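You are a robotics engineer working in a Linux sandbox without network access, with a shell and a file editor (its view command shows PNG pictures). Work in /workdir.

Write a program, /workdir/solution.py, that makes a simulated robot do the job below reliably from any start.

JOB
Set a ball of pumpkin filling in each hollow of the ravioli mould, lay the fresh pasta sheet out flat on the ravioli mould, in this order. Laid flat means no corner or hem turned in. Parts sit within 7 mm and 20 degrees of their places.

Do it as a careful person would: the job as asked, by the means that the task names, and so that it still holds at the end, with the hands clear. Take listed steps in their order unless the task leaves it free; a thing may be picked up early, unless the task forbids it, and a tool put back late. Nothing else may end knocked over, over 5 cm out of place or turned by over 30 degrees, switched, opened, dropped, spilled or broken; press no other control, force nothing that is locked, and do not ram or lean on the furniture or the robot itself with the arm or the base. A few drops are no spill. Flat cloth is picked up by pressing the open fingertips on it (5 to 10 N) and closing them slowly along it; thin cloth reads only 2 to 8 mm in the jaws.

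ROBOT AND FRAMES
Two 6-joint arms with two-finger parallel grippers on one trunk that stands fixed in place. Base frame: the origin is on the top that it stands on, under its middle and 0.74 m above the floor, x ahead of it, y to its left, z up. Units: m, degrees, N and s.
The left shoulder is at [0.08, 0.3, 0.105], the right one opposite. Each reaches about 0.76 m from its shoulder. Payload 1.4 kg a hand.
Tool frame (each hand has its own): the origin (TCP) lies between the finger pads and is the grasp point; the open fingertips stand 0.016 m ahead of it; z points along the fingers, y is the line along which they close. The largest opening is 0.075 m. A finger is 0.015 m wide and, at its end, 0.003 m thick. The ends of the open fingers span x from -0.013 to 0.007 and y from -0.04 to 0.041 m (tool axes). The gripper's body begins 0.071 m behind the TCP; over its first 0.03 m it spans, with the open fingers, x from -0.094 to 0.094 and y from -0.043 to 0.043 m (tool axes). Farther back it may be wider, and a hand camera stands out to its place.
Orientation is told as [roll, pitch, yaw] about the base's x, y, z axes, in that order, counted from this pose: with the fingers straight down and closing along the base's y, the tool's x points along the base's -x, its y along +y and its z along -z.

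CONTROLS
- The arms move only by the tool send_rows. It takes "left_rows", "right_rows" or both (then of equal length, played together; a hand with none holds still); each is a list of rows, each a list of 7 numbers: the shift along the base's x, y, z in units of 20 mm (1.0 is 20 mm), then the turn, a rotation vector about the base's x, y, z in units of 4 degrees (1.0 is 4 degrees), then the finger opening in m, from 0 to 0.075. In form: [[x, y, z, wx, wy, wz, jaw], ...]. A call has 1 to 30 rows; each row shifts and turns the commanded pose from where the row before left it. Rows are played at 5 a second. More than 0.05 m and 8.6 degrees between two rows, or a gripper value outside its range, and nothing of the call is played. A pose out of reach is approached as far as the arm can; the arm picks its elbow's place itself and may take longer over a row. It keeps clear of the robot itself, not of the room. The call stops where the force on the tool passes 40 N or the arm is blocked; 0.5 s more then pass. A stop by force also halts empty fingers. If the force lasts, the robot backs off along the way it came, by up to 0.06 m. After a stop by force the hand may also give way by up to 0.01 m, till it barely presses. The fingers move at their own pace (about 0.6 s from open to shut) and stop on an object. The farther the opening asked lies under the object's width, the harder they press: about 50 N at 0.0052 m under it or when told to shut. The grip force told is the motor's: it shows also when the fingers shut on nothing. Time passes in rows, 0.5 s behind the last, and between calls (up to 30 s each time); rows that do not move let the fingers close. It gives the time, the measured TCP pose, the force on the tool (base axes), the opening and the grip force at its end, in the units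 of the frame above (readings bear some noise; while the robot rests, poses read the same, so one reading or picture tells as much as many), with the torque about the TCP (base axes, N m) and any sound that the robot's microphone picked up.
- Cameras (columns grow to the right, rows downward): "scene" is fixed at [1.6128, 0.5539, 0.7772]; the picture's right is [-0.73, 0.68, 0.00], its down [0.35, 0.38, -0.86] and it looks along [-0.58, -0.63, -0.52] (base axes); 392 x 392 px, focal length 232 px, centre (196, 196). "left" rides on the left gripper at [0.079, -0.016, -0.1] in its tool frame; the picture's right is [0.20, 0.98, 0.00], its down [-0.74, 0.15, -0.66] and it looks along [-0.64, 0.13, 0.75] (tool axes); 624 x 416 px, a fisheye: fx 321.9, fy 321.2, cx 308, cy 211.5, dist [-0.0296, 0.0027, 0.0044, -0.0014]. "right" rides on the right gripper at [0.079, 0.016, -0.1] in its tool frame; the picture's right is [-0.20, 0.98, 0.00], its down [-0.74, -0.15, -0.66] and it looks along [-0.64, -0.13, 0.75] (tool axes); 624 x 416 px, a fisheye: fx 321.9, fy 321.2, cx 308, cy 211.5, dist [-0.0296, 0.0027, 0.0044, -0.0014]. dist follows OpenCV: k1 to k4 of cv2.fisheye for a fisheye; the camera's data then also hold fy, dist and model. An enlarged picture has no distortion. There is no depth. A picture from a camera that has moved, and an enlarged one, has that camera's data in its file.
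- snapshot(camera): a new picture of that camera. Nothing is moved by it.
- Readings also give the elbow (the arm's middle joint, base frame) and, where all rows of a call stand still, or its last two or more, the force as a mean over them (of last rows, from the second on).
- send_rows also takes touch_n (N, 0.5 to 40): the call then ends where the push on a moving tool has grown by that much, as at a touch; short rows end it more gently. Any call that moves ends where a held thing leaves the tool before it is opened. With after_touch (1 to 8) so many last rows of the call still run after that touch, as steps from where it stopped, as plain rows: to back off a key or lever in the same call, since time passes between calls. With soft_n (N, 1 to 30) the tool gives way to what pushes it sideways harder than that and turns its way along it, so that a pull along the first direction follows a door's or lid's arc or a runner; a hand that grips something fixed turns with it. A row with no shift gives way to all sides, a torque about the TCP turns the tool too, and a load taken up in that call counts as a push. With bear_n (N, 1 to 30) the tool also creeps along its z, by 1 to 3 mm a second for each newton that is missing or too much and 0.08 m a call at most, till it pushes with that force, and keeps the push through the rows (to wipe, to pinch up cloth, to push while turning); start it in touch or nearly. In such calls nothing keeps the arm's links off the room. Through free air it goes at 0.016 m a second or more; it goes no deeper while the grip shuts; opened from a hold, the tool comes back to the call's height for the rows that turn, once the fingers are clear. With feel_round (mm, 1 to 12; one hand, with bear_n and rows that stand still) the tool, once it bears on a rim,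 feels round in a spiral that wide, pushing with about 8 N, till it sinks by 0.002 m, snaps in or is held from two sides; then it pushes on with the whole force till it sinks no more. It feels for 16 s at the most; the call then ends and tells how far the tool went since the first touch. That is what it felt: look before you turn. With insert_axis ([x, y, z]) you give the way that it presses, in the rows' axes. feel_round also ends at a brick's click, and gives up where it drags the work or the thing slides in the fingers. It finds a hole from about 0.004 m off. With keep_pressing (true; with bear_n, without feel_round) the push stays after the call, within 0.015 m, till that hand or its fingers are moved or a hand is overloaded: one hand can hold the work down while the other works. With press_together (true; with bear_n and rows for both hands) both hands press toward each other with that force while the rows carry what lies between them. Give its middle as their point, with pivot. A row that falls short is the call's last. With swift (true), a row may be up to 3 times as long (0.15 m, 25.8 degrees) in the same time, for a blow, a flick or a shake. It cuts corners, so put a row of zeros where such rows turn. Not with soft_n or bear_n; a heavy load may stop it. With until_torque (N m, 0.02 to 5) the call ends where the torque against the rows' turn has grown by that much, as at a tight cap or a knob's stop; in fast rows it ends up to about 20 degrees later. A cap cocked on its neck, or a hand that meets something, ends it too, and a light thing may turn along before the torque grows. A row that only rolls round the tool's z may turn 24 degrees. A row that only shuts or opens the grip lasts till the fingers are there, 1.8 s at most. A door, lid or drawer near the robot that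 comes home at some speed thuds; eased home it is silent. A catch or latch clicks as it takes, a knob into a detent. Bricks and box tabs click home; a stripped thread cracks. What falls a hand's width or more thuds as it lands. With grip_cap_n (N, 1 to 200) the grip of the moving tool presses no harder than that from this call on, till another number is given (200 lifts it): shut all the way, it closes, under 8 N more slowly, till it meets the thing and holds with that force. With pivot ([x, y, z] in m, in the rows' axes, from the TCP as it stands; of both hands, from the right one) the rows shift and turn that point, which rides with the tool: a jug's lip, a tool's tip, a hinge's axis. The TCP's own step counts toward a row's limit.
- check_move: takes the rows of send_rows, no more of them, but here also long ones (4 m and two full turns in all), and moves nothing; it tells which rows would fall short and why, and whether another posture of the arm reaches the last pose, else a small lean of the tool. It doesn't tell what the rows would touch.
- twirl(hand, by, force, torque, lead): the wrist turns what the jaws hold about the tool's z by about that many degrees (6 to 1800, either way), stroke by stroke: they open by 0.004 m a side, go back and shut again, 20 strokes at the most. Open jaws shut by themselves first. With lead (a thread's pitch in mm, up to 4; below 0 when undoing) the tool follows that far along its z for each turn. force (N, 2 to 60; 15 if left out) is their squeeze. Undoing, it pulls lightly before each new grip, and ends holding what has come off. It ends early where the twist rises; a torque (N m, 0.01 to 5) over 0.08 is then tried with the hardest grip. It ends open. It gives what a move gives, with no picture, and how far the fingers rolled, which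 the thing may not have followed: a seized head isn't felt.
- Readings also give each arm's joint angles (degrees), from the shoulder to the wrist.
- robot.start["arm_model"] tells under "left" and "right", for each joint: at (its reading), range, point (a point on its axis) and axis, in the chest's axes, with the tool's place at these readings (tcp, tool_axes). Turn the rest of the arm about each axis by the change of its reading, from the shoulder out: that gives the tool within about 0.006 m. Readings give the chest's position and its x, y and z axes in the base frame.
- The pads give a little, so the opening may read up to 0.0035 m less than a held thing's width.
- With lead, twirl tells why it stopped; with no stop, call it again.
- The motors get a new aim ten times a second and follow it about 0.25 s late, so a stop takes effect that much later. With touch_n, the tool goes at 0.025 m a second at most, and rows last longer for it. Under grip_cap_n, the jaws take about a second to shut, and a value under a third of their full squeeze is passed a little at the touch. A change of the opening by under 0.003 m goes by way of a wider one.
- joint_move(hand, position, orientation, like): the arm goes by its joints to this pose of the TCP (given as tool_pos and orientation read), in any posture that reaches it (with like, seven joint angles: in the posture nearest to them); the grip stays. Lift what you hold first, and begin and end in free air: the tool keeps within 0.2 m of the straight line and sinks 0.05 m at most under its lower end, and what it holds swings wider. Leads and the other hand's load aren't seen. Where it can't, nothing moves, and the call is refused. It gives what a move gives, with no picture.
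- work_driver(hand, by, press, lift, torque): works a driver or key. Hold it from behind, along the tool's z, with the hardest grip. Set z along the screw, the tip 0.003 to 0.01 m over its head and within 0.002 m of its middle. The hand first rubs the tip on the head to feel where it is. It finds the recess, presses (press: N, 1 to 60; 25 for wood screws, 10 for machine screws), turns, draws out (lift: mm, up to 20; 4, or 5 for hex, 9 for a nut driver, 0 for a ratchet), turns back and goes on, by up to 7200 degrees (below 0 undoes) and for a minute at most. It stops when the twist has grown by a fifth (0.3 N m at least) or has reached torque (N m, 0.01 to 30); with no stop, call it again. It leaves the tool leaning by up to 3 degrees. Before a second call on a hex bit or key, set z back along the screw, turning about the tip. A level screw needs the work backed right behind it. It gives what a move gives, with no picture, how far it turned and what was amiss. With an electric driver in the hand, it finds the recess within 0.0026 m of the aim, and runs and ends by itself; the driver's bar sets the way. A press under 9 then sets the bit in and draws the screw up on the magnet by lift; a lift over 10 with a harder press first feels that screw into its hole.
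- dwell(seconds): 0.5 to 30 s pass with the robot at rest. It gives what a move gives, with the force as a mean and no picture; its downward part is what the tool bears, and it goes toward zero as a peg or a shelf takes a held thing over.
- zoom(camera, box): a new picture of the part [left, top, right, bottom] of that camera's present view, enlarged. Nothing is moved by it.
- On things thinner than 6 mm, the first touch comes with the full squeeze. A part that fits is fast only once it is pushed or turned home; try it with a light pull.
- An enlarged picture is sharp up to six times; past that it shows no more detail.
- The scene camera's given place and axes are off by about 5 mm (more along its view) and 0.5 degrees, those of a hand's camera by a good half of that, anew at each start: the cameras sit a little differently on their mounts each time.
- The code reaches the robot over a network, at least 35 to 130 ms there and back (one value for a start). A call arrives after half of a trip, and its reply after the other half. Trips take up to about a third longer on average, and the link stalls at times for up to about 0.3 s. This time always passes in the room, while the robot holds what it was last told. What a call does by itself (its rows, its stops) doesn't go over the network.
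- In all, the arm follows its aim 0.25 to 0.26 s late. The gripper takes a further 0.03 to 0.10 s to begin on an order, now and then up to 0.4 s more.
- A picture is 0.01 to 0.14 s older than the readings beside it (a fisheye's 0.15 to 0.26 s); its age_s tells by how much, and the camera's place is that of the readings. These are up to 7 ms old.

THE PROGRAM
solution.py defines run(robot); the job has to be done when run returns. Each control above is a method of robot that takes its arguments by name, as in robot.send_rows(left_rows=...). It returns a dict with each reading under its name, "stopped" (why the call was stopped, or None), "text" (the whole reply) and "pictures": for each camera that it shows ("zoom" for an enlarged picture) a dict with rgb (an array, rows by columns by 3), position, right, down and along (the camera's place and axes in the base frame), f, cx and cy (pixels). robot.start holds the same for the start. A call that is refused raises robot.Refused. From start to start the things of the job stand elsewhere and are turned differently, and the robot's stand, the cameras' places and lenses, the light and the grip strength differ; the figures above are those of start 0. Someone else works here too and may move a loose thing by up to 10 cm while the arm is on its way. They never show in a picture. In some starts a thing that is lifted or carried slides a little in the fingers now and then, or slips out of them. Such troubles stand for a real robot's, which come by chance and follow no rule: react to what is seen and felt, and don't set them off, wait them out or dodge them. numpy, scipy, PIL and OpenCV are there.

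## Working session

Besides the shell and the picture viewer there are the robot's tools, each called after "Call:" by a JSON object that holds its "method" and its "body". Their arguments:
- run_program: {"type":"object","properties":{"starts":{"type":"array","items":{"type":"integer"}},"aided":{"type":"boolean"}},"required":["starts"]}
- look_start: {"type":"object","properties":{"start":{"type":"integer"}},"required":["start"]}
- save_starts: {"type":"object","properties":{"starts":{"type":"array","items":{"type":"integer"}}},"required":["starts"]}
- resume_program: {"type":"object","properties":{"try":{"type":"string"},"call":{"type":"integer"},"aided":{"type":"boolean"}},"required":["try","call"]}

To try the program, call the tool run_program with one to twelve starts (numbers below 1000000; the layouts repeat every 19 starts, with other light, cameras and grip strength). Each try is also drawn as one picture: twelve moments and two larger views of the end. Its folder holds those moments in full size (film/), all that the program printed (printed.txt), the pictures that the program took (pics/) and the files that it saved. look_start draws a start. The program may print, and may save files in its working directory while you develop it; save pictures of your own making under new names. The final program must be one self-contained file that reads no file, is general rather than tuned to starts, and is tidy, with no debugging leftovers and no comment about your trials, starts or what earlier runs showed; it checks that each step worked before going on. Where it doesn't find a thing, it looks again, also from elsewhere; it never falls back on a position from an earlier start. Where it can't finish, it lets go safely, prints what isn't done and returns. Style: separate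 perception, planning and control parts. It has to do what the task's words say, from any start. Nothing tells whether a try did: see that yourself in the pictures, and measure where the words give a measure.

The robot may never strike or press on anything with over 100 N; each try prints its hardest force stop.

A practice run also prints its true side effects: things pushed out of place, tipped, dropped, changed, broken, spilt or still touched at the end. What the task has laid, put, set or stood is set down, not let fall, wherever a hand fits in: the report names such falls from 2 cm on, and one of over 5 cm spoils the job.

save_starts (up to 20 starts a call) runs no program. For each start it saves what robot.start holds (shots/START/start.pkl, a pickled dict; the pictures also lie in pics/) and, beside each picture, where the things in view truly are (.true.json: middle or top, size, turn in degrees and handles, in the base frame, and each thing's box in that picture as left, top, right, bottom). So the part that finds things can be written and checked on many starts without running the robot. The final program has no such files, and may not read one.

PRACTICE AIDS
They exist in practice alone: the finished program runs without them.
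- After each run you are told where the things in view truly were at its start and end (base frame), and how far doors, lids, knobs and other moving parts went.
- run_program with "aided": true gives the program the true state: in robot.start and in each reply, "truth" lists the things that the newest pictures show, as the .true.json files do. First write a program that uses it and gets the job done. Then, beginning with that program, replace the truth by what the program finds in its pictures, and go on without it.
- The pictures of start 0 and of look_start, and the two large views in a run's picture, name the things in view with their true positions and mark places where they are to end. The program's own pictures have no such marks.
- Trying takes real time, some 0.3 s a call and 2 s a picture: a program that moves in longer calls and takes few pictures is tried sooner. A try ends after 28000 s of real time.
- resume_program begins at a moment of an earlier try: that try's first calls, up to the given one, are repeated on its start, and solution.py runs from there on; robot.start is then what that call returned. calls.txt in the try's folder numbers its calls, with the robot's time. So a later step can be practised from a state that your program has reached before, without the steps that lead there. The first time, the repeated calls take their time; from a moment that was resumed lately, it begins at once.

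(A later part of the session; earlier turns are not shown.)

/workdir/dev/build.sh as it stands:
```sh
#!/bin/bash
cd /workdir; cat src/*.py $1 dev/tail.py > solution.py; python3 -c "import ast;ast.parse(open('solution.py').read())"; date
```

```bash
cd /workdir && cat src/n_plan_sheet.py src/p_arm.py src/q_search.py
```

```text
# The sheet is pinched at the middle of a short hem and drawn lengthwise onto the mould.
# Its pose and the mould's are taken with their x axes pointing the way of that draw.

PINCH_OPENING = 0.034
PINCH = np.array([SHEET[0] - 0.029, 0.0, 0.0])      # the middle between the fingers, on the sheet
FOOTING = PINCH + np.array([[0.023, 0.0, 0.0], [-0.023, 0.0, 0.0]])
# Stations of the fingertips, from the middle of the mould's top. At the entry the sheet hangs free beside the mould,
# whose edge then brushes its tail back.
ENTRY = np.array([-0.15, 0.0, 0.154])
STATIONS = np.array([ENTRY, [-0.15, 0.0, 0.142], [-0.13, 0.0, 0.124], [-0.052, 0.0, 0.12], [-0.013, 0.0, 0.098],
                     [0.019, 0.0, 0.072], [0.04, 0.0, 0.05], [0.051, 0.0, 0.03], [0.057, 0.0, 0.013]])
HEAD_LIFTS = (0, 0, 0, 15, 28, 28, 28, 24, 12)      # tilts there that keep the hem's corners off the balls
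SIGHTINGS = np.array([[-0.06, 0.0, 0.028], [0.06, 0.0, 0.028]])      # where the empty hand measures that way


@dataclass
class Hold:
    """How the hand holds the sheet: the side to which its camera stands, and its pitch."""
    kinematics: Kinematics
    side: int
    pitch: float
    skew: float = 0.0        # how much more yaw its camera sees in things than the way of the hand bears out
    apparent: Pose = None    # how the mould appeared from the first lookout before the sheet was fetched
    balls: np.ndarray = None # and where its balls did from the entry

    @property
    def toe(self):
        """Where the fingers meet the sheet, in tool axes: pitched, they do so with their lower corners."""
        return np.array([FINGERTIP[0] * np.clip(-self.pitch / 20, -1, 1), 0.0, FINGER_REACH])

    def level(self, yaw, point):
        """The pose with both fingertips level at a point, on a sheet of some yaw."""
        return self.rocked(yaw, point, 0)

    def yaw_of(self, pose):
        """The yaw of the sheet that a hand holds in a pose."""
        return heading(pose.R[:, 1]) - 90 - 90 * self.side

    def rock(self, yaw, point, wanted=0):
        """The turn about the pinched fold, nearest to the one wanted, by which the arm reaches a point; or None."""
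        outward = np.sign(direction(yaw) @ (self.kinematics.base - point))
        angles = sorted({wanted, *range(min(wanted, 0), 0, 4), *(outward * np.arange(0, 37, 4))},
                        key=lambda angle: abs(angle - wanted))
        return next((angle for angle in angles if self.kinematics.reaches(self.rocked(yaw, point, angle), 3)), None)

    def rocked(self, yaw, point, angle):
        """The level pose turned about the fold; above zero, the finger nearer to the hem is the lower one."""
        axes = turn(direction(yaw + 90) * np.radians(angle)) @ attitude(0, self.pitch, yaw + 90 * self.side)
        return Pose(point - axes @ self.toe, axes)

    def at(self, yaw, point, lift=0):
        angle = self.rock(yaw, point, -lift)
        if angle is not None:
            return self.rocked(yaw, point, angle)
        return self.kinematics.leaned(self.level(yaw, point)) or self.level(yaw, point)

    def over(self, mould, point, lift=0):
        return self.at(mould.yaw + self.skew, mould.world(point), lift)

    def entry(self, mould):
        return self.course(mould)[0]

    def lookouts(self, mould):
        """Poses near the entry from which the camera has the whole mould in sight; the best first."""
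        back = np.array([0.0, -self.side, 0.0])
        first = ENTRY + max(0.0, -0.003 * self.pitch) * back
        steps = 0.0, 0.07 * back + [0.04, 0, 0], [-0.06, 0, 0] - 0.03 * back, [0.09, 0, 0.02]
        return [self.over(mould, first + step) for step in steps]

    def course(self, mould, offset=0.0):
        """The poses of the draw. From a pitched hand the sheet trails a little askew, which is allowed for."""
        mould = mould.slid([0.0, 0.0, np.radians(0.2 * self.side * self.pitch)])
        return [self.over(mould, point + offset, lift) for point, lift in zip(STATIONS, HEAD_LIFTS)]


def lane(tips, moulds):
    """The mould's pose as the fingertips' readings have it, from how it was seen with them at two places."""
    first, last = (mould.local(point) for mould, point in zip(moulds, tips))
    axes = about_z(heading(tips[1] - tips[0]) - heading(last - first))
    return Pose(tips[1] - axes @ last, axes)


def holds(kinematics, sheet, mould):
    """Holds with which an arm can pinch the sheet and draw it over the mould, the most upright first."""
    spot = at_height(sheet.world(PINCH), BLOCK_TOP)
    spot += 0.004 * direction(kinematics.azimuth(spot))
    found = []
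    for hold in (Hold(kinematics, side, pitch) for side in (-1, 1) for pitch in range(-45, 34, 3)):
        if all(kinematics.reaches(hold.level(sheet.yaw, spot + z * UP), 2) for z in (0.025, -0.01)):
            rocks = [hold.rock(mould.yaw, point) for point in mould.world(STATIONS[[1, 3, -1]])]
            if None not in rocks:
                found.append((abs(hold.pitch) + 0.7 * np.abs(rocks).max(), hold))
    return [hold for _, hold in sorted(found, key=lambda entry: entry[0])]


def footing(sheet, board, shifts=np.zeros(3)):
    """How far inside the block's top both pinching fingers stand, with the sheet shifted."""
    block = Support(board, BLOCK)
    return -np.max([block.overhang(foot + shifts) for foot in sheet.world(FOOTING)], 0)


def strokes(kinematics, sheet, board):
    """Ways of a fingertip on the sheet that slide its hem onto the block, as (start, shift); best first.

    The finger presses near the edge that leads, as cloth can be pulled but not pushed. A far sheet is drawn
    a little off its middle, so that it turns square to the arm, which then reaches it more easily.
    """
    shifts = grid([0.16, 0.16], 0.004)
    shift = shifts[np.argmin(np.linalg.norm(shifts, axis=1) + (footing(sheet, board, shifts) < 0.017))]
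    way = unit(shift)
    block = Support(board, BLOCK)
    places = grid(SHEET - 0.012, 0.005)
    spots = at_height(sheet.p, BLOCK_TOP + SHEET_THICKNESS) + places @ sheet.R.T
    along = way @ sheet.R
    ahead = np.min((SHEET - places[:, :2] * np.sign(along[:2])) / (np.abs(along[:2]) + 1e-6), 1)
    askew = wrap(kinematics.azimuth(sheet.p) + 90 - sheet.yaw, 180) * (kinematics.radius(sheet.p) > 0.5)
    aside = np.abs(np.cross(spots - sheet.world(0.25 * PINCH), way)[:, 2] - 0.0003 * askew)
    lengths = np.linspace(0, min(np.linalg.norm(shift), 0.05), 11)
    on_block = np.array([block.overhang(spots + length * way) < -0.011 for length in lengths])
    room = lengths[np.maximum(np.cumprod(on_block, 0).sum(0) - 1, 0)]
    cost = ahead + 0.6 * aside + 1.5 * (lengths[-1] - room)
    for index in sorted(np.nonzero(room > 0.3 * lengths[-1])[0], key=cost.__getitem__)[:60:6]:
        yield spots[index], room[index] * way


def pressing_poses(kinematics, start, shift, yaws=()):
    """Poses of the shut fingers on a point from which they can make a stroke; those with given yaws first."""
    far = max(start, start + shift, key=kinematics.radius) + 0.025 * UP
    far += 0.008 * direction(kinematics.azimuth(far))
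    asides = (0, 45, -45, 90, -90) if kinematics.radius(far) < 0.53 else (70, -70, 90, -90)
    for yaw in (*yaws, *(kinematics.azimuth(far) + aside for aside in asides)):
        pose = kinematics.leaned(tips_at(far, attitude(0, 0, yaw)))
        if pose is not None and pose.R[2, 2] < -0.68:
            yield tips_at(start, pose.R)


class Centring:
    """Strokes of a fingertip that smooth a laid sheet and draw it to the middle of the mould.

    They keep to the lanes between the hollows, and begin near the edge that leads. All is told in the mould's axes.
    """

    LANES = [(np.array([x, 0.0, 0.0]), np.array([0.0, sign, 0.0]), 0.059) for x in (-0.031, 0.031) for sign in (-1, 1)]
    LANES += [(np.zeros(3), np.array([sign, 0.0, 0.0]), 0.087) for sign in (-1, 1)]      # middle, way and length
    GYRATION = 0.06                # of the friction under the sheet

    def __init__(self):
        self.count = self.smoothings = 0
        self.slack = 0.001         # the part of a stroke that the sheet does not follow
        self.last = None           # the sheet's pose before the last stroke, and that stroke

    def next_stroke(self, sheet, rucked):
        """The stroke for a sheet that lies so, as (start, shift); None if it lies well."""
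        self.count += 1
        self.learn_slack(sheet)
        early = self.count < 7
        if self.smoothings == 0 or rucked and early and self.smoothings < 3:
            if self.count > 3 or sheet.p[0] < 0.004 and abs(sheet.world(PINCH)[1]) < 0.012 and abs(sheet.yaw) < 12:
                return self.smoothing(sheet)
        elif np.linalg.norm(sheet.p) < (0.003 if early else 0.004) and abs(sheet.yaw) < (9 if early else 14):
            return None
        stroke = min(self.strokes(sheet), key=lambda way: self.prospect(self.after(sheet, *way), early), default=None)
        if stroke is None:
            return None
        start, shift = stroke
        self.last = sheet, start, shift
        return start, shift + self.slack * unit(shift)

    def learn_slack(self, sheet):
        if self.last is not None:
            before, start, shift = self.last
            short = (start + shift - sheet.world(before.local(start))) @ unit(shift)
            self.slack, self.last = np.clip(self.slack + 0.4 * short, -0.001, 0.005), None

    def smoothing(self, sheet):
        """Draw out the ridge that the pinch has left beside the leading hem."""
        self.smoothings += 1
        x = np.clip(sheet.p[0], -0.02, 0.006)
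        return np.array([LAID[0] - 0.026 + x, 0.0, 0.0]), np.array([max(0.011 - x, 0.01), 0.0, 0.0])

    def strokes(self, sheet):
        """All strokes that begin well on the sheet and end on the mould's top."""
        along = np.arange(-0.03, 0.13, 0.002)
        for (middle, way, end), length in itertools.product(self.LANES, np.arange(0.003, 0.022, 0.002)):
            places = middle + along[:, None] * way
            inside = -outside(sheet.local(places), LAID)
            ahead = along[inside > 0].max(initial=0) - along
            fit = (inside > 0.018) & (ahead < 0.05) & (along + length < end)
            if fit.any():
                yield places[fit][-1], length * way

    def after(self, sheet, start, shift):
        """Where a stroke leaves the sheet, which turns as it trails the fingertip."""
        lever = start - sheet.p
        angle = np.cross(lever, shift)[2] / (lever @ lever + self.GYRATION ** 2)
        return sheet.slid([shift[0] + angle * lever[1], shift[1] - angle * lever[0], angle])

    def prospect(self, sheet, further):
        """How badly a sheet lies, now and after one further stroke."""
        def misfit(pose):
            return np.hypot(np.linalg.norm(pose.p), 0.0007 * max(abs(pose.yaw) - 4, 0))

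        then = [misfit(self.after(sheet, *stroke)) + 0.001 for stroke in self.strokes(sheet) if further]
        return 0.2 * misfit(sheet) + min(then + [misfit(sheet)])

# ================================================================ CONTROL

class Unfinished(Exception):
    """The job cannot go on."""


class Interrupted(Exception):
    """A move was stopped, fell short or had no clear way."""


class Arm:
    """One arm: its readings, its moves and its camera."""

    def __init__(self, robot, side):
        self.robot, self.side = robot, side
        self.kinematics = Kinematics(robot.start['arm_model'][side], np.array(robot.start['chest position']))
        self._note(robot.start)
        self._sent = self._read
        self.jaw = min(self.opening, FULL_OPENING)
        self.mount_errors, self.pose_errors = [], []
        self.gains = np.ones(3)
        self._keep(robot.start['pictures'][side])

    def _note(self, reply):
        self._read = Pose(np.array(reply[self.side + '_tool_pos']), attitude(*reply[self.side + '_orientation']))
        self.opening = reply[self.side + '_gripper_width']
        self.force = np.array(reply[self.side + '_contact_force'])

    @property
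    def tool(self):
        return self.kinematics.true(self._read)

    @property
    def aim(self):
        return self.kinematics.true(self._sent)

    def _rows(self, poses):
        path = [self._sent] + [self.kinematics.read(pose) for pose in poses]
        return [[*map(float, (b.p - a.p) / 0.02), *map(float, np.degrees(turn_of(b.R @ a.R.T)) / 4), float(self.jaw)]
                for a, b in zip(path, path[1:])]

    def _send(self, rows, **options):
        for first in range(0, len(rows), 30):
            reply = self.robot.send_rows(**{self.side + '_rows': rows[first:first + 30]}, **options)
            self._note(reply)
            if reply['stopped'] or 'out of reach' in reply['text']:
                self._sent = self._read
                raise Interrupted(reply['stopped'] or 'out of reach')

    def can(self, way, onward=()):
        """Whether the arm gets along a way, and on through a few more poses, without meeting the robot."""
        some = way[::-1][::1 + len(way) // (30 - len(onward))][::-1] + list(onward)
        try:
            return 'every row is in reach' in self.robot.check_move(**{self.side + '_rows': self._rows(some)})['text']
        except self.robot.Refused:
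            return False

    def play(self, poses, rest=1):
        """Go through poses, a row for each unless it is too long, and rest at the last."""
        poses = [pose for a, b in zip([self.aim] + poses, poses) for pose in straight(a, b, 0.046, 8.2)]
        self._send(self._rows(poses + poses[-1:] * rest))
        self._sent = self.kinematics.read(poses[-1])

    def follow(self, way):
        """Play a way that ends in free air, and make up for an aim that has come apart from the robot's own."""
        self.play(way)
        if steps_between(self._sent, self._read, 0.004, 2.0) > 1:
            debug('resync', (self._read.p - self._sent.p) * 1000, np.degrees(turn_of(self._read.R @ self._sent.R.T)))
            self._sent = self._read
            self.line(way[-1])

    def line(self, goal, step=0.02, rest=1):
        self.play(self.kinematics.line(self.aim, goal, step), rest)

    def shift(self, offset, step=0.02, rest=1):
        self.play(straight(self.aim, self.aim.shifted(offset), step), rest)

    def settle(self, point, step=0.01, tolerance=0.0008):
        """Bring the TCP to a point in free air, making up for what the soft joints leave."""
        self.shift(point - self.aim.p, step)
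        for _ in range(3):
            left = point - self.tool.p
            if not tolerance < np.linalg.norm(left) < 0.008:
                break
            self.shift(left, step)

    def press_down(self, free, most, give=0.0065, force=18):
        """Sink by free, then in small steps until the joints give way or the force grows by so much.

        Tells whether that happened within most.
        """
        start, trailing, unloaded = self.aim.p[2], 0.003, self.force[2]
        self.shift(-free * UP, 0.005)
        while True:
            lag = self.tool.p[2] - self.aim.p[2]
            trailing = min(trailing, lag)
            bears = lag - trailing >= give or lag - trailing >= 0.0025 and self.force[2] - unloaded >= force
            if bears or start - self.aim.p[2] > most:
                debug('bears', round((lag - trailing) * 1000, 1), round(self.force[2] - unloaded, 1))
                return bears
            self.shift(-0.0025 * UP)

    def drag(self, shift):
        """Draw the pressed fingertips by a shift, leading them as far as friction makes them trail."""
        start, way = self.tool.p, unit(shift)
        for _ in range(7):
            left = np.linalg.norm(shift) - (self.tool.p - start) @ way
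            if left < 0.0015 or flat_distance(self.tool.p, self.aim.p) > 0.03 or self.force @ way < -22:
                break
            self.shift((0.8 * left + 0.001) * way, 0.005)

    def let_up(self, height):
        """Take the strain off pressed fingertips and lift them."""
        self.line(Pose(self.tool.p + height * UP, self.aim.R), 0.008, rest=0)

    def rise(self, height, step=0.02):
        if self.aim.p[2] < height - 0.003:
            goal = Pose(at_height(self.aim.p, height), self.aim.R)
            self.line(self.kinematics.leaned(goal, 2) or goal, step, rest=0)

    def way_to(self, goal, clearance=0.085, step=0.035, onward=()):
        """A clear way to a pose from which the arm gets on through a few more, or None."""
        if not self.kinematics.reaches(goal, 1):
            return None
        return next((way for way in self.kinematics.routes(self.aim, goal, clearance, step)
                     if self.can(way, onward)), None)

    def travel(self, goal, clearance=0.085, step=0.035):
        way = self.way_to(goal, clearance, step)
        if way is None:
            raise Interrupted('no clear way')
        self.follow(way)

    def set_jaws(self, *openings, **options):
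        """Stand still and take the fingers through openings, a row for each."""
        self.jaw = openings[-1]
        self._send([[0.0] * 6 + [float(opening)] for opening in openings + openings[-1:] * 2], **options)

    def set_down(self):
        """Lower what the fingers hold until it rests on something, and let it go."""
        if self.jaw < 0.001 and self.opening > 0.0011:
            with contextlib.suppress(Interrupted):
                self.press_down(0.005, self.tool.p[2], 0.002)
            with contextlib.suppress(Interrupted):
                self.set_jaws(self.opening + 0.015)

    def _keep(self, picture):
        self._picture = picture
        if self.opening > 0.045 and len(self.mount_errors) < 15:
            error = mount_error(picture, self._read, self.opening)
            self.mount_errors += [] if error is None else [error]

    @property
    def mount(self):
        """The camera's shift on its mount; between an even number of findings, the given place decides."""
        return np.median(self.mount_errors + [np.zeros(3)] * (1 - len(self.mount_errors) % 2), 0)

    def look(self, balance=False):
        """A new view; if it shows mostly the table, the camera's colour balance can be learnt from it."""
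        self._keep(self.robot.snapshot(camera=self.side)['pictures'][self.side])
        if balance:
            self.gains = self.gains * colour_gains(self.last_view())
            debug('gains', self.gains * 100)
        return self.last_view()

    def last_view(self):
        return hand_view(self._picture, self._read, self.tool, self.opening, self.mount, self.gains)

    def calibrate(self, mould):
        """Learn the hand's true tilt and height from the level mould just seen; gives the mould as it truly lies."""
        before = self.tool
        levelling = np.cross(mould.R[:, 2], UP)
        sunk = MOULD_TOP - (before.p + turn(levelling) @ (mould.p - before.p))[2]
        self.pose_errors.append(self.kinematics.error + [sunk * UP, levelling @ self.kinematics.swing(before.p)])
        self.kinematics.error = np.median(self.pose_errors, 0)
        return self.tool.carrying(before, mould)


class Workplace:
    """The robot, and where it last saw the mould."""

    SCENE_SPOTS = ((0.42, 0.18), (0.2, -0.12), (0.2, 0.45), (0.5, -0.35), (0.55, 0.55), (0.15, -0.55))
    VIEW_HEIGHT = 0.14

    def __init__(self, robot):
        self.robot = robot
        self.arms = [Arm(robot, side) for side in ('left', 'right')]
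        self.scene = View(robot.start['pictures']['scene'])
        self.scene_gains = colour_gains(self.scene)
        self.active = None
        self.mould = None
        self.lost = False          # whether the last close view failed to show the mould
        self.demand = 0.55         # the support asked of a close view; lowered after each false alarm

    def use(self, arm):
        """Hand the work to an arm; the other one goes out of its way."""
        if arm is not self.active:
            for other in self.arms:
                if other is not arm:
                    other.travel(parking_pose(other.kinematics), 0.12)
        self.active = arm
        return arm

    def arms_for(self, *points):
        """Both arms: first the one at work while it reaches the points with ease, else the nearer one."""
        def strain(arm):
            return max(arm.kinematics.radius(point) for point in points) - 0.12 * (arm is self.active)
        return sorted(self.arms, key=strain)

    def scene_view(self, point, half):
        """An enlarged picture of the scene camera round a point, or None if that is out of its sight."""
        size = np.array(self.scene.rgb.shape[1::-1])
        pixel = self.scene.project(at_height(point, MOULD_TOP))
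        depth = self.scene.camera.local(at_height(point, MOULD_TOP))[2]
        if depth < 0.1:
            return None
        radius = np.clip(half * self.scene.focal[0] / depth, 25, size.min() / 2)
        if np.any(np.abs(pixel - size / 2) > size / 2 + radius / 2):
            return None
        pixel = np.clip(pixel, radius, size - radius)
        box = [int(value) for value in np.r_[pixel - radius, pixel + radius]]
        return View(self.robot.zoom(camera='scene', box=box)['pictures']['zoom'], self.scene_gains)

    def hand_view(self, arm, point, height=VIEW_HEIGHT, yaw=None):
        """Take a hand's camera over a point; gives its view, or None if it cannot get there."""
        try:
            self.use(arm)
            ways = (arm.way_to(pose, min(height, 0.1)) for pose in view_poses(arm.kinematics, point, height, yaw))
            way = next(filter(None, ways), None)
            if way is not None:
                arm.follow(way)
                return arm.look(balance=not arm.pose_errors)
        except Interrupted as reason:
            debug('view interrupted', reason)
            self.back_off()
        return None

    def views(self, hints, arms):
        """Views of the table for a thing that is not in sight, the likeliest and quickest first."""
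        spots = [np.array([x, y, 0.0]) for x, y in self.SCENE_SPOTS]
        for point in hints:
            yield self.hand_view(min(arms, key=self.arms_for(point).index), point)
        for point in hints + spots:
            yield self.scene_view(point, 0.3)
        for arm in arms:
            inward = -np.sign(arm.kinematics.base[1])
            for radius, azimuth in ((0.38, 0), (0.38, 35), (0.38, 70), (0.2, 25), (0.25, -55)):
                yield self.hand_view(arm, arm.kinematics.base + radius * direction(inward * azimuth))
            for point in spots[:3]:
                yield self.scene_view(point, 0.3)

    def search(self, finder, hints=(), arms=None):
        """What a finder first makes out in a view of the table, or None."""
        found = (finder(view) for view in self.views(list(hints), arms or self.arms) if view is not None)
        return next((thing for thing in found if thing is not None), None)

    def search_mould(self, arms=None):
        def anywhere(view):
            return find_mould(view, np.array([0.35, 0.0, 0.0]), 0.6, tilt_spread=3.0 if view.fisheye else 0.7)

        mould = self.search(anywhere, [] if self.mould is None else [self.mould.p], arms)
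        if mould is None:
            raise Unfinished('the mould was not found')
        self.mould = mould if self.mould is None else mould.facing(self.mould.yaw)

    def survey_mould(self, arm, height=VIEW_HEIGHT, across=False):
        """Look at the whole mould with a hand's camera, following it if it was moved; gives that view."""
        for _ in range(4):
            view = self.hand_view(arm, self.mould.p, height, self.mould.yaw + 90 if across else None)
            found = None if view is None else find_mould(view, self.mould.p, 0.15)
            if found is None:
                self.search_mould([arm])
                continue
            moved = flat_distance(found.p, self.mould.p)
            if self.lost and moved < 0.012:
                self.demand = max(0.35, self.demand - 0.1)
            self.mould, self.lost = found.facing(self.mould.yaw), False
            if moved < 0.04:
                self.mould = arm.calibrate(self.mould)
                debug('survey', arm.side, self.mould.p * 1000, round(self.mould.yaw, 1))
                return arm.last_view()
        raise Unfinished('the mould could not be seen from close by')

    def track_mould(self, view):
        """The mould in a close view, if it is still where it was."""
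        mould = find_mould(view, self.mould.p, 0.028, self.mould.yaw, 9, least=self.demand)
        self.mould, self.lost = mould or self.mould, mould is None
        return mould

    def back_off(self, least=0.07):
        """Take the working hand up and away from whatever it touches."""
        with contextlib.suppress(Interrupted):
            if self.active is not None:
                self.active.rise(np.clip(self.active.aim.p[2] + 0.02, least, 0.14), 0.01)

    def withdraw(self):
        """Set down what a hand still holds, and take the hands clear."""
        for arm in self.arms:
            arm.set_down()
            with contextlib.suppress(Interrupted):
                arm.rise(0.14)
                arm.travel(parking_pose(arm.kinematics), 0.14)
```

```bash
cd /workdir && cat src/r_fill.py src/s_cover.py src/z_run.py
```

```text
class Filling:
    """The first step: a ball into each hollow."""

    GRIP = np.array([-0.001, 0.0, 0.014])      # where a ball's middle is held, in tool axes
    OPENING = 0.05
    HOVER = 0.07
    ROOMS = (0.012, 0.025, 0.004)              # to spare from the robot's body, tried in turn

    def __init__(self, place):
        self.place = place
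        self.filled = np.zeros(len(HOLLOWS), bool)
        self.loose = []            # where balls were seen to lie
        self.sources = []          # where balls were gripped
        self.sightings = self.look_round([])
        self.setbacks = 0
        self.pitch = None          # of the hand while it carries a ball, which so stays upright

    def run(self):
        self.place.search_mould()
        for _ in range(50):
            try:
                if self.pitch is not None:
                    self.deliver(self.place.active)
                elif not self.filled.all():
                    self.fetch()
                elif self.inspect(self.place.active):
                    return
            except Interrupted as reason:
                debug('interrupted', reason)
                self.setbacks += 1
                self.place.back_off()
        raise Unfinished(f'{np.sum(~self.filled)} of the hollows have no ball')

    def inspect(self, arm):
        """Look at the whole mould and note which hollows hold a ball; whether all do."""
        if self.pitch is None:
            arm.jaw = 0.0 if len(arm.mount_errors) > 2 else FULL_OPENING
        view = self.place.survey_mould(arm, Workplace.VIEW_HEIGHT if self.pitch is None else self.HOVER)
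        covered, seen = filled_hollows(view, self.place.mould)
        if self.pitch is None:
            self.filled = np.where(seen, covered, self.filled)
        if 0 < covered.sum() < 6 or not seen.all(): debug('inspect', covered.astype(int), seen.astype(int), true_balls(self.place))
        return self.filled.all()

    def next_hollow(self, arm):
        hollows = self.place.mould.world(HOLLOWS)
        index = min(np.nonzero(~self.filled)[0], key=lambda i: arm.kinematics.radius(hollows[i]))
        return index, hollows[index]

    def loose_in(self, view):
        """The balls in a view that lie on the table, the platter or the mould, but in no hollow."""
        def is_loose(ball):
            point = ball.on_level(BALL_HEIGHT)
            distance = np.linalg.norm(point - view.camera.p)
            fits = np.linalg.norm(ball.p - point) < 0.03 + 0.18 * distance and (distance < 0.45 or not view.fisheye)
            seated = min(flat_distance(ball.on_level(SEAT_HEIGHT), hollow)
                         for hollow in self.place.mould.world(HOLLOWS)) < np.clip(0.12 * distance, 0.02, 0.045)
            return ball.sight[2] < -0.2 and fits and not seated and -0.1 < point[0] < 0.8 and abs(point[1]) < 0.85

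        return list(filter(is_loose, find_balls(view)))

    def look_round(self, hints):
        """The places of loose balls, a list for each view of the table that shows some."""
        for view in self.place.views(hints, self.place.arms):
            balls = [] if view is None else self.loose_in(view)
            if balls:
                yield [ball.on_level(BALL_HEIGHT) for ball in balls]

    def crowded(self, point, axes):
        """Whether another ball lies where the open fingers come down round a point."""
        fingers = np.array([self.OPENING / 2 + 0.005, 0.008])
        return any(outside((other - point) @ about_z(heading(axes[:, 1])), fingers) < BALL_RADIUS
                   for other in self.loose if flat_distance(other, point) > 0.022)

    def stance(self, arm, point, pitch, choosy=False):
        """An attitude of a pitch in which the arm gets to a point with room to spare from the robot, or None."""
        room = self.ROOMS[self.setbacks % len(self.ROOMS)]
        ways = (-unit(at_height(point, 0)), -direction(arm.kinematics.azimuth(point)))
        spots = [at_height(point + room * way, z) for way in ways for z in (0.06, 0.024)]
        for axes in stances(arm.kinematics, point, pitch):
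            if not (choosy and self.crowded(point, axes)) and arm.way_to(
                    Pose(at_height(point, 0.024), axes), onward=[Pose(spot, axes) for spot in spots]):
                return axes
        return None

    def fetch(self):
        """Take a loose ball, with an arm and at a pitch that serve for setting it down too."""
        self.loose = self.loose or next(self.sightings, [])
        if not self.loose:
            if self.inspect(self.place.arms_for(self.place.mould.p)[0]):
                return
            raise Unfinished(f'no ball was found for {np.sum(~self.filled)} of the hollows')
        middle = np.median(self.sources or self.loose, 0)
        arms = self.place.arms_for(middle, self.place.mould.p)
        self.loose.sort(key=lambda point: (flat_distance(point, middle) > 0.25, arms[0].kinematics.radius(point)))
        guess = self.loose[0]
        for arm in arms:
            self.place.use(arm)
            if not arm.pose_errors and self.inspect(arm):
                return
            hollow = self.next_hollow(arm)[1]
            for choosy, pitch in itertools.product((True, False), pitches()):
                if next(stances(arm.kinematics, hollow, pitch), None) is None:
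                    continue
                axes = self.stance(arm, guess, pitch, choosy)
                if axes is not None and self.stance(arm, hollow, pitch) is not None:
                    self.pitch = pitch if self.take(arm, guess, axes, choosy) else None
                    if self.pitch is None: debug('take failed', arm.side, guess * 1000, 'pitch', pitch, round(arm.opening * 1000, 1))
                    if not choosy: debug('crowded')
                    return
        debug('no stance', guess * 1000)
        self.loose.pop(0)
        self.setbacks += 1

    def take(self, arm, guess, axes, choosy):
        """Close in on the ball at a guess and grip it; whether that worked."""
        arm.jaw = self.OPENING
        arm.travel(Pose(at_height(guess, self.HOVER + 0.005), axes), self.HOVER + 0.005)
        low = False
        for _ in range(5):
            seen = sorted((ball.p for ball in self.loose_in(arm.look()) if ball.whole > 0.4),
                          key=lambda point: flat_distance(point, guess))
            there = bool(seen) and flat_distance(seen[0], guess) < (0.015 if low else 0.04)
            if not low or not there:
                self.loose = seen + [old for old in self.loose
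                                     if all(flat_distance(old, new) > 0.03 for new in seen + [guess])]
            if not there or choosy and not low and self.crowded(seen[0], axes):
                break
            guess = seen[0]
            grasp = Pose(guess - axes @ self.GRIP, axes)
            if low and flat_distance(grasp.p, arm.tool.p) < 0.007:
                arm.settle(grasp.p)
                arm.set_jaws(0.0, grip_cap_n=7)
                if self.holds(arm):
                    self.loose = [other for other in self.loose if flat_distance(other, guess) > 0.022]
                    self.sources.append(guess)
                    self.sightings = self.look_round([np.median(self.sources, 0)])
                    return True
                arm.set_jaws(self.OPENING)
                break
            low = flat_distance(grasp.p, arm.tool.p) < 0.025
            if low:
                over = Pose(at_height(grasp.p, max(arm.aim.p[2] - 0.02, grasp.p[2] + 0.014)), axes)
                arm.play(straight(arm.aim, over, 0.02) + straight(over, grasp.shifted(0.012 * UP), 0.012))
            else:
                arm.travel(Pose(at_height(grasp.p, self.HOVER + 0.005), axes), self.HOVER + 0.005)
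        return False

    @staticmethod
    def holds(arm):
        return 0.018 < arm.opening < 0.036

    def deliver(self, arm):
        """Carry the held ball over an empty hollow and set it in."""
        index, hollow = self.next_hollow(arm)
        axes = next((axes for pitch in pitches(self.pitch)
                     for axes in [self.stance(arm, hollow, pitch)] if axes is not None), None)
        if axes is None:
            raise Unfinished('a hollow is out of reach')
        start, grip, clearance = arm.tool.p, self.GRIP, 0.0025
        arm.travel(Pose(at_height(hollow - axes @ self.GRIP, self.HOVER - 0.003), axes), self.HOVER, 0.03)
        for attempt in range(8):
            if not self.holds(arm):
                debug('lost ball')
                self.pitch, self.loose = None, []
                self.sightings = self.look_round([arm.tool.p, (arm.tool.p + start) / 2, self.sources[-1]])
                self.inspect(arm)
                return
            view = arm.look()
            mould = self.place.track_mould(view)
            if mould is None:
                debug('mould lost')
                self.inspect(arm)
                return
            ball = ball_near(view, arm.tool.world(grip))
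            if ball is not None and ball.whole > 0.52:
                grip = arm.tool.local(ball.p)
            error = self.way_to_seat(arm, grip, mould, index, clearance)
            sideways = np.hypot(*error[:2])
            if attempt > 2: debug('put', index, 'err', error * 1000)
            if error[2] > -0.003 and sideways < (0.0013 if attempt < 4 else 0.003):
                if self.release(arm):
                    self.pitch, self.filled[index] = None, True
                    arm.rise(self.HOVER)
                    return
                clearance += 0.004
                arm.shift(0.005 * UP)
            elif sideways > 0.004 and error[2] < -0.008:
                arm.shift(at_height(error, 0), rest=0)
                arm.settle(arm.aim.p + (error[2] + 0.005) * UP)
            else:
                arm.settle(arm.tool.p + error)

    @staticmethod
    def release(arm):
        """Let the ball go; if the fingers catch on the hollow's wall instead, shut them on it again."""
        wide = arm.opening + 0.009
        arm.set_jaws(wide)
        if arm.opening < wide - 0.003:
            arm.set_jaws(wide)
        if arm.opening < wide - 0.003:
            debug('jammed', arm.opening)
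            arm.set_jaws(0.0)
        return arm.jaw > 0

    @staticmethod
    def way_to_seat(arm, grip, mould, index, clearance):
        """The shift that centres the held ball in a hollow, with the fingertips just clear of the mould."""
        error = HOLLOWS[index] - mould.local(arm.tool.world(grip))
        tips = arm.tool.world([[x, y, FINGER_REACH] for x in (-0.005, 0.005) for y in (-0.017, 0.017)])
        error[2] = clearance - mould.local(tips)[:, 2].min()
        return about_z(mould.yaw) @ error


class Covering:
    """The second step: the sheet onto the filled mould."""

    def __init__(self, place):
        self.place = place
        self.rock = 0.5            # the tilt with which both fingertips are thought to bear on the sheet
        self.missed = []           # where the sheet lay before each pinch that took no hold
        self.sheet = self.board = None

    def run(self):
        self.search()
        arm = self.place.arms_for(self.sheet.p, self.place.mould.p)[0]
        for _ in range(14):
            try:
                self.survey(arm)
                self.learn_tilt()
                if self.board is not None and footing(self.sheet, self.board) < 0.008:
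                    self.slide(arm)
                    continue
                chosen, hold = self.choose_hold()
                if chosen is not arm:
                    arm = chosen
                elif self.carry(arm, hold):
                    return
            except Interrupted as reason:
                debug('interrupted', reason)
                self.board = None
                arm.set_down()
                self.place.back_off()
        raise Unfinished('the sheet is not laid on the mould')

    def note(self, sheet, board):
        self.sheet = sheet.facing(heading(self.place.mould.p - sheet.p))
        self.place.mould = self.place.mould.facing(self.sheet.yaw)
        self.board = board

    def search(self):
        found = self.place.search(lambda view: find_sheet(view, view.middle(), 0.3, self.place.mould),
                                  [] if self.sheet is None else [self.sheet.p])
        if found is None:
            raise Unfinished('the sheet was not found')
        self.note(*found)

    def survey(self, arm):
        """Look at the whole sheet and its board with a hand's camera, following it if it was moved."""
        if not arm.pose_errors:
            self.place.survey_mould(arm)
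        arm.jaw = 0.0
        for attempt, aside in enumerate((90, 90, 55, 125, 90)):
            view = self.place.hand_view(arm, self.sheet.world(0.3 * PINCH), 0.13, self.sheet.yaw + aside)
            found = None if view is None else find_sheet(view, self.sheet.p, 0.15, self.place.mould, self.board)
            if found is None:
                debug('sheet not seen')
                self.search()
                continue
            moved = flat_distance(found[0].p, self.sheet.p)
            self.note(*found)
            debug('sheet', self.sheet.p[:2] * 1000, round(self.sheet.yaw, 1), 'footing', self.board and round(footing(self.sheet, self.board) * 1000), true_sheet(self.place)[:26])
            if moved < 0.06 and (self.board is not None or attempt > 2):
                return
        raise Unfinished('the sheet could not be seen from close by')

    def learn_tilt(self):
        """After a pinch that took no hold: a finger that bore alone has drawn the sheet its way, so ease that one."""
        if self.missed and self.missed[-1] is not None:
            self.rock += np.copysign(2.5 * 0.8 ** (len(self.missed) - 1), self.missed[-1].local(self.sheet.p)[0])
            self.missed[-1] = None
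            debug('rock', self.rock)

    def slide(self, arm):
        """Slide the sheet on its board with the shut fingers, towards where its hem can be pinched."""
        for start, shift in strokes(arm.kinematics, self.sheet, self.board):
            if self.poise(arm, start, shift):
                touched = arm.press_down(0.012, 0.05)
                debug('slide', shift[:2] * 1000, touched, (tips_of(arm.tool) - start) * 1000)
                if touched:
                    arm.drag(shift)
                arm.let_up(0.02)
                return
        raise Interrupted('the hem of the sheet cannot be brought onto the board')

    @staticmethod
    def poise(arm, start, shift, yaws=()):
        """Bring the shut fingers over the start of a stroke that they can make; whether there is a way to."""
        ways = (arm.way_to(pose.shifted(0.026 * UP), onward=[pose, pose.shifted(shift)])
                for pose in pressing_poses(arm.kinematics, start, shift, yaws))
        way = next(filter(None, ways), None)
        if way is not None:
            arm.follow(way)
        return way is not None

    def choose_hold(self):
        """An arm and a hold for the draw that keep clear of the robot."""
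        mould = self.place.mould
        for arm in self.place.arms_for(self.sheet.p, mould.p):
            self.place.use(arm)
            for hold in holds(arm.kinematics, self.sheet, mould):
                pinch = hold.level(self.sheet.yaw, at_height(self.sheet.world(PINCH), BLOCK_TOP - 0.005))
                draw = [hold.lookouts(mould)[0], *hold.course(mould),
                        hold.over(mould, STATIONS[-1] + [0.008, 0.0, -0.006])]
                if arm.way_to(pinch.shifted(0.03 * UP), onward=[pinch] + draw):
                    debug('hold', arm.side, hold.side, hold.pitch, int(hold.rock(mould.yaw, mould.world(STATIONS[2])) or 0))
                    return arm, hold
        raise Interrupted('no hand can draw the sheet onto the mould')

    def rehearse(self, arm, hold):
        """Go over the mould with the empty hand; gives the mould's pose for the draw, or None if it has moved."""
        arm.jaw = 0.0
        tips, moulds = [], []
        for point in SIGHTINGS:
            arm.travel(hold.over(self.place.mould, point), MOULD_TOP + 0.04, 0.02)
            moulds.append(self.place.track_mould(arm.look()))
            tips.append(tips_of(arm.tool))
            if moulds[-1] is None:
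                debug('rehearsal: mould not seen', point)
                return None
        mould = lane(tips, moulds)
        hold.skew = wrap(moulds[1].yaw - mould.yaw)
        debug('lane', mould.p * 1000, round(mould.yaw, 1), 'skew', round(hold.skew, 1), mould.local(tips[0]) * 1000 - moulds[0].local(tips[0]) * 1000)
        return mould if abs(hold.skew) < 9 and flat_distance(mould.local(tips[0]), moulds[0].local(tips[0])) < 0.012 else None

    def carry(self, arm, hold):
        """Pinch the sheet and draw it over the mould; whether it was laid."""
        place = self.place
        mould = self.rehearse(arm, hold)
        place.survey_mould(arm, across=True)
        if mould is None:
            return False
        outlook, seen = arm.aim, place.mould
        keep(place, arm, 'reference', seen)
        self.note_sights(arm, hold, mould)
        gripped = self.pinch(arm, hold)
        if gripped is None:
            return False
        now = self.lay(arm, hold, mould, (gripped - PINCH) * [1, 0, 0])
        self.tidy(arm, hold, now, *(now.carrying(mould, pose) for pose in (outlook, seen)))
        return True

    def tidy(self, arm, hold, mould, outlook, seen):
        """Smooth the laid sheet and stroke it to the middle, looking from an outlook whence the mould was seen so."""
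        mould = Pose(at_height(mould.p, MOULD_TOP), mould.R)
        centring, yaw, arm.jaw = Centring(), mould.yaw + hold.skew + 90 * hold.side, 0.0
        for strokes_left in range(11, -1, -1):
            sheet = None
            try:
                arm.travel(arm.kinematics.leaned(outlook) or outlook)
                sheet, rucked, amiss = sheet_on_mould(arm.look(), seen)
                keep(self.place, arm, 'laid', seen)
                debug('laid', sheet.p[:2] * 1000, round(sheet.yaw), round(amiss * 1e6), 'RUCK' * int(rucked), true_sheet(self.place, True), true_balls(self.place))
                stroke = centring.next_stroke(sheet, rucked) if strokes_left else None
                if stroke is None:
                    break
                start, shift = stroke
                if not self.poise(arm, mould.world(start), mould.R @ (shift + 0.015 * unit(shift)), [yaw]):
                    raise Interrupted('no hand pose serves for the stroke')
                if not arm.press_down(0.017, 0.042, 0.005, 9):
                    raise Unfinished('the mould is not felt under the sheet')
                debug('nudge', start * 1000, shift * 1000, round(wrap(heading(arm.aim.R[:, 1]) - 90 - yaw)), round(np.degrees(np.arccos(min(1, -arm.aim.R[2, 2])))), mould.local(tips_of(arm.tool)) * 1000, arm.force)
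                arm.drag(mould.R @ shift)
                debug('nudged', mould.local(tips_of(arm.tool)) * 1000, arm.force)
                arm.let_up(0.025)
            except Interrupted as reason:
                debug('nudge interrupted', reason)
                self.place.back_off()
        if sheet is None or np.linalg.norm(sheet.p) > 0.007 or abs(sheet.yaw) > 20 or amiss > 600e-6:
            raise Unfinished('the sheet is not seen to lie flat on the middle of the mould')

    def lay(self, arm, hold, mould, offset):
        """Take the pinched sheet beside the mould, draw it over that and let it go; gives the mould's last pose."""
        rehearsed = mould
        for _ in range(5):
            try:
                held = arm.aim.world(hold.toe)
                self.draw(arm, [hold.at(hold.yaw_of(arm.aim), at_height(held, max(held[2], 0.09))), hold.entry(mould)])
                if not self.unmoved(arm, hold):
                    mould = self.follow_mould(arm, hold, mould, rehearsed)
                course = hold.course(mould, offset)
                self.draw(arm, course)
                arm.settle(course[-1].p)
                break
            except Interrupted as reason:
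                debug('draw interrupted', reason, arm.opening)
                if not self.holds(arm):
                    raise
        else:
            raise Unfinished('the sheet could not be drawn over the mould')
        debug('end', (mould.local(arm.tool.world(hold.toe)) - offset) * 1000, round(arm.opening * 1000, 1))
        arm.set_jaws(*np.linspace(0, PINCH_OPENING + 0.006, 6)[1:])
        self.place.back_off(0.09)
        return mould

    def note_sights(self, arm, hold, mould):
        """Note how the mould appears on the sheet's way, so as to tell later whether it has been moved."""
        arm.travel(hold.lookouts(mould)[0])
        hold.apparent = self.sight_mould(arm, hold, mould) or mould
        arm.travel(hold.entry(mould))
        balls = seated_balls(arm.look())
        hold.balls = balls[outside(mould.local(balls), MOULD) < 0.01]
        debug('   apparent', mould.local(hold.apparent.p) * 1000, round(wrap(hold.apparent.yaw - mould.yaw), 1), len(hold.balls))

    @staticmethod
    def unmoved(arm, hold):
        """Whether the balls are seen from the entry where they were."""
        shifts = gaps(hold.balls, seated_balls(arm.look()))
        debug('   balls at entry', shifts * 1000, round(arm.opening * 1000, 1))
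        return np.sum(shifts < 0.007) > 0.7 * len(shifts)

    def follow_mould(self, arm, hold, mould, rehearsed):
        """Carry the sheet to where the whole mould comes into sight; gives the mould's pose."""
        for _ in range(4):
            for pose in hold.lookouts(mould):
                self.draw(arm, [pose])
                apparent = self.sight_mould(arm, hold, mould)
                if apparent is not None:
                    break
            else:
                raise Interrupted('the mould is not in sight')
            before, mould = mould, apparent.carrying(hold.apparent, rehearsed)
            debug('   mould followed', before.local(mould.p) * 1000, round(wrap(mould.yaw - before.yaw), 1))
            if flat_distance(before.p, mould.p) < 0.006 and abs(wrap(mould.yaw - before.yaw)) < 4:
                break
        return mould

    @staticmethod
    def sight_mould(arm, hold, mould):
        """The pose in which the full mould appears from a lookout, or None."""
        seen = mould_under(seated_balls(arm.look()))
        if seen is None:
            return None
        tips = tips_of(arm.tool)
        place = at_height(tips + about_z(-hold.skew) @ (seen.p - tips), mould.p[2])
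        return Pose(place, about_z(seen.yaw - hold.skew)).facing(mould.yaw)

    @staticmethod
    def holds(arm):
        return arm.jaw == 0 and arm.opening > 0.0011

    @staticmethod
    def draw(arm, stations):
        path = [arm.aim]
        for station in stations:
            path += arm.kinematics.line(path[-1], station, 0.008)
        arm.follow(path[1:])

    def see_hem(self, view, spread):
        """Place the sheet anew from a view close to its hem; whether it is still about where it was."""
        view = view.without(view.covered_by(self.place.mould.world(grid(MOULD, 0.005))))
        supports = supports_of(self.board, self.place.mould)
        sheet, support, _ = fit_sheet(view, dough_image(view), self.sheet, supports, self.sheet.world(PINCH), spread)
        debug('   hem', self.sheet.local(sheet.p) * 1000, round(sheet.yaw - self.sheet.yaw, 1), round(support, 2))
        if support < 0.3:
            return False
        if self.board is not None:
            self.board = sheet.carrying(self.sheet, self.board)
        self.sheet = sheet
        return True

    def pinch(self, arm, hold):
        """Press the open fingers on the hem and shut them; gives the point of the sheet that is held, or None."""
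        def stand():
            spot = drape(self.sheet.world([PINCH]), supports_of(self.board, self.place.mould))[0]
            return hold.rocked(self.sheet.yaw, spot, self.rock)

        surveyed = self.sheet
        arm.jaw = PINCH_OPENING
        above = stand().shifted(0.028 * UP)
        arm.travel(arm.kinematics.leaned(above, 2) or above, 0.08)
        if not self.see_hem(arm.look(), 0.01):
            return None
        for _ in range(3):
            arm.line(stand().shifted(0.022 * UP), 0.01)
            if not arm.press_down(0.01, 0.048):
                return None
            sunk = stand().p[2] - arm.tool.p[2]
            view = arm.look().raised(sunk)
            keep(self.place, arm, 'touch', self.sheet, self.board, sunk)
            if not self.see_hem(view, 0.0003):
                return None
            gripped = self.sheet.local(arm.tool.world(hold.toe))
            debug('touch', round(sunk * 1000, 1), gripped * 1000, round(wrap(heading(arm.tool.R[:, 1]) - self.sheet.yaw, 180), 1))
            if abs(gripped[0] - PINCH[0]) < 0.005 and abs(gripped[1]) < 0.005:
                break
            arm.let_up(0.012)
        with contextlib.suppress(Interrupted):      # a fold that gives way feels like a loss
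            arm.set_jaws(*np.linspace(PINCH_OPENING, 0, 9)[1:], grip_cap_n=200)
        arm.set_jaws(0.0)
        arm.shift(0.022 * UP, 0.006)
        debug('pinched', round(arm.opening * 1000, 1))
        if self.holds(arm):
            return gripped
        self.missed.append(surveyed)
        arm.shift(-0.01 * UP, 0.006)
        arm.set_jaws(0.015, 0.03, PINCH_OPENING)
        return None


def run(robot):
    place = Workplace(robot)
    try:
        Filling(place).run()
        Covering(place).run()
    except (Unfinished, Interrupted) as reason:
        print('Not done:', reason)
    place.withdraw()
```

```bash
cd /workdir && cp -r src dev/src_v9 && dev/build.sh && python3 -c "print([(s,s%19) for s in range(127,139)])"
```

```text
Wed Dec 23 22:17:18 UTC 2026
[(127, 13), (128, 14), (129, 15), (130, 16), (131, 17), (132, 18), (133, 0), (134, 1), (135, 2), (136, 3), (137, 4), (138, 5)]
```

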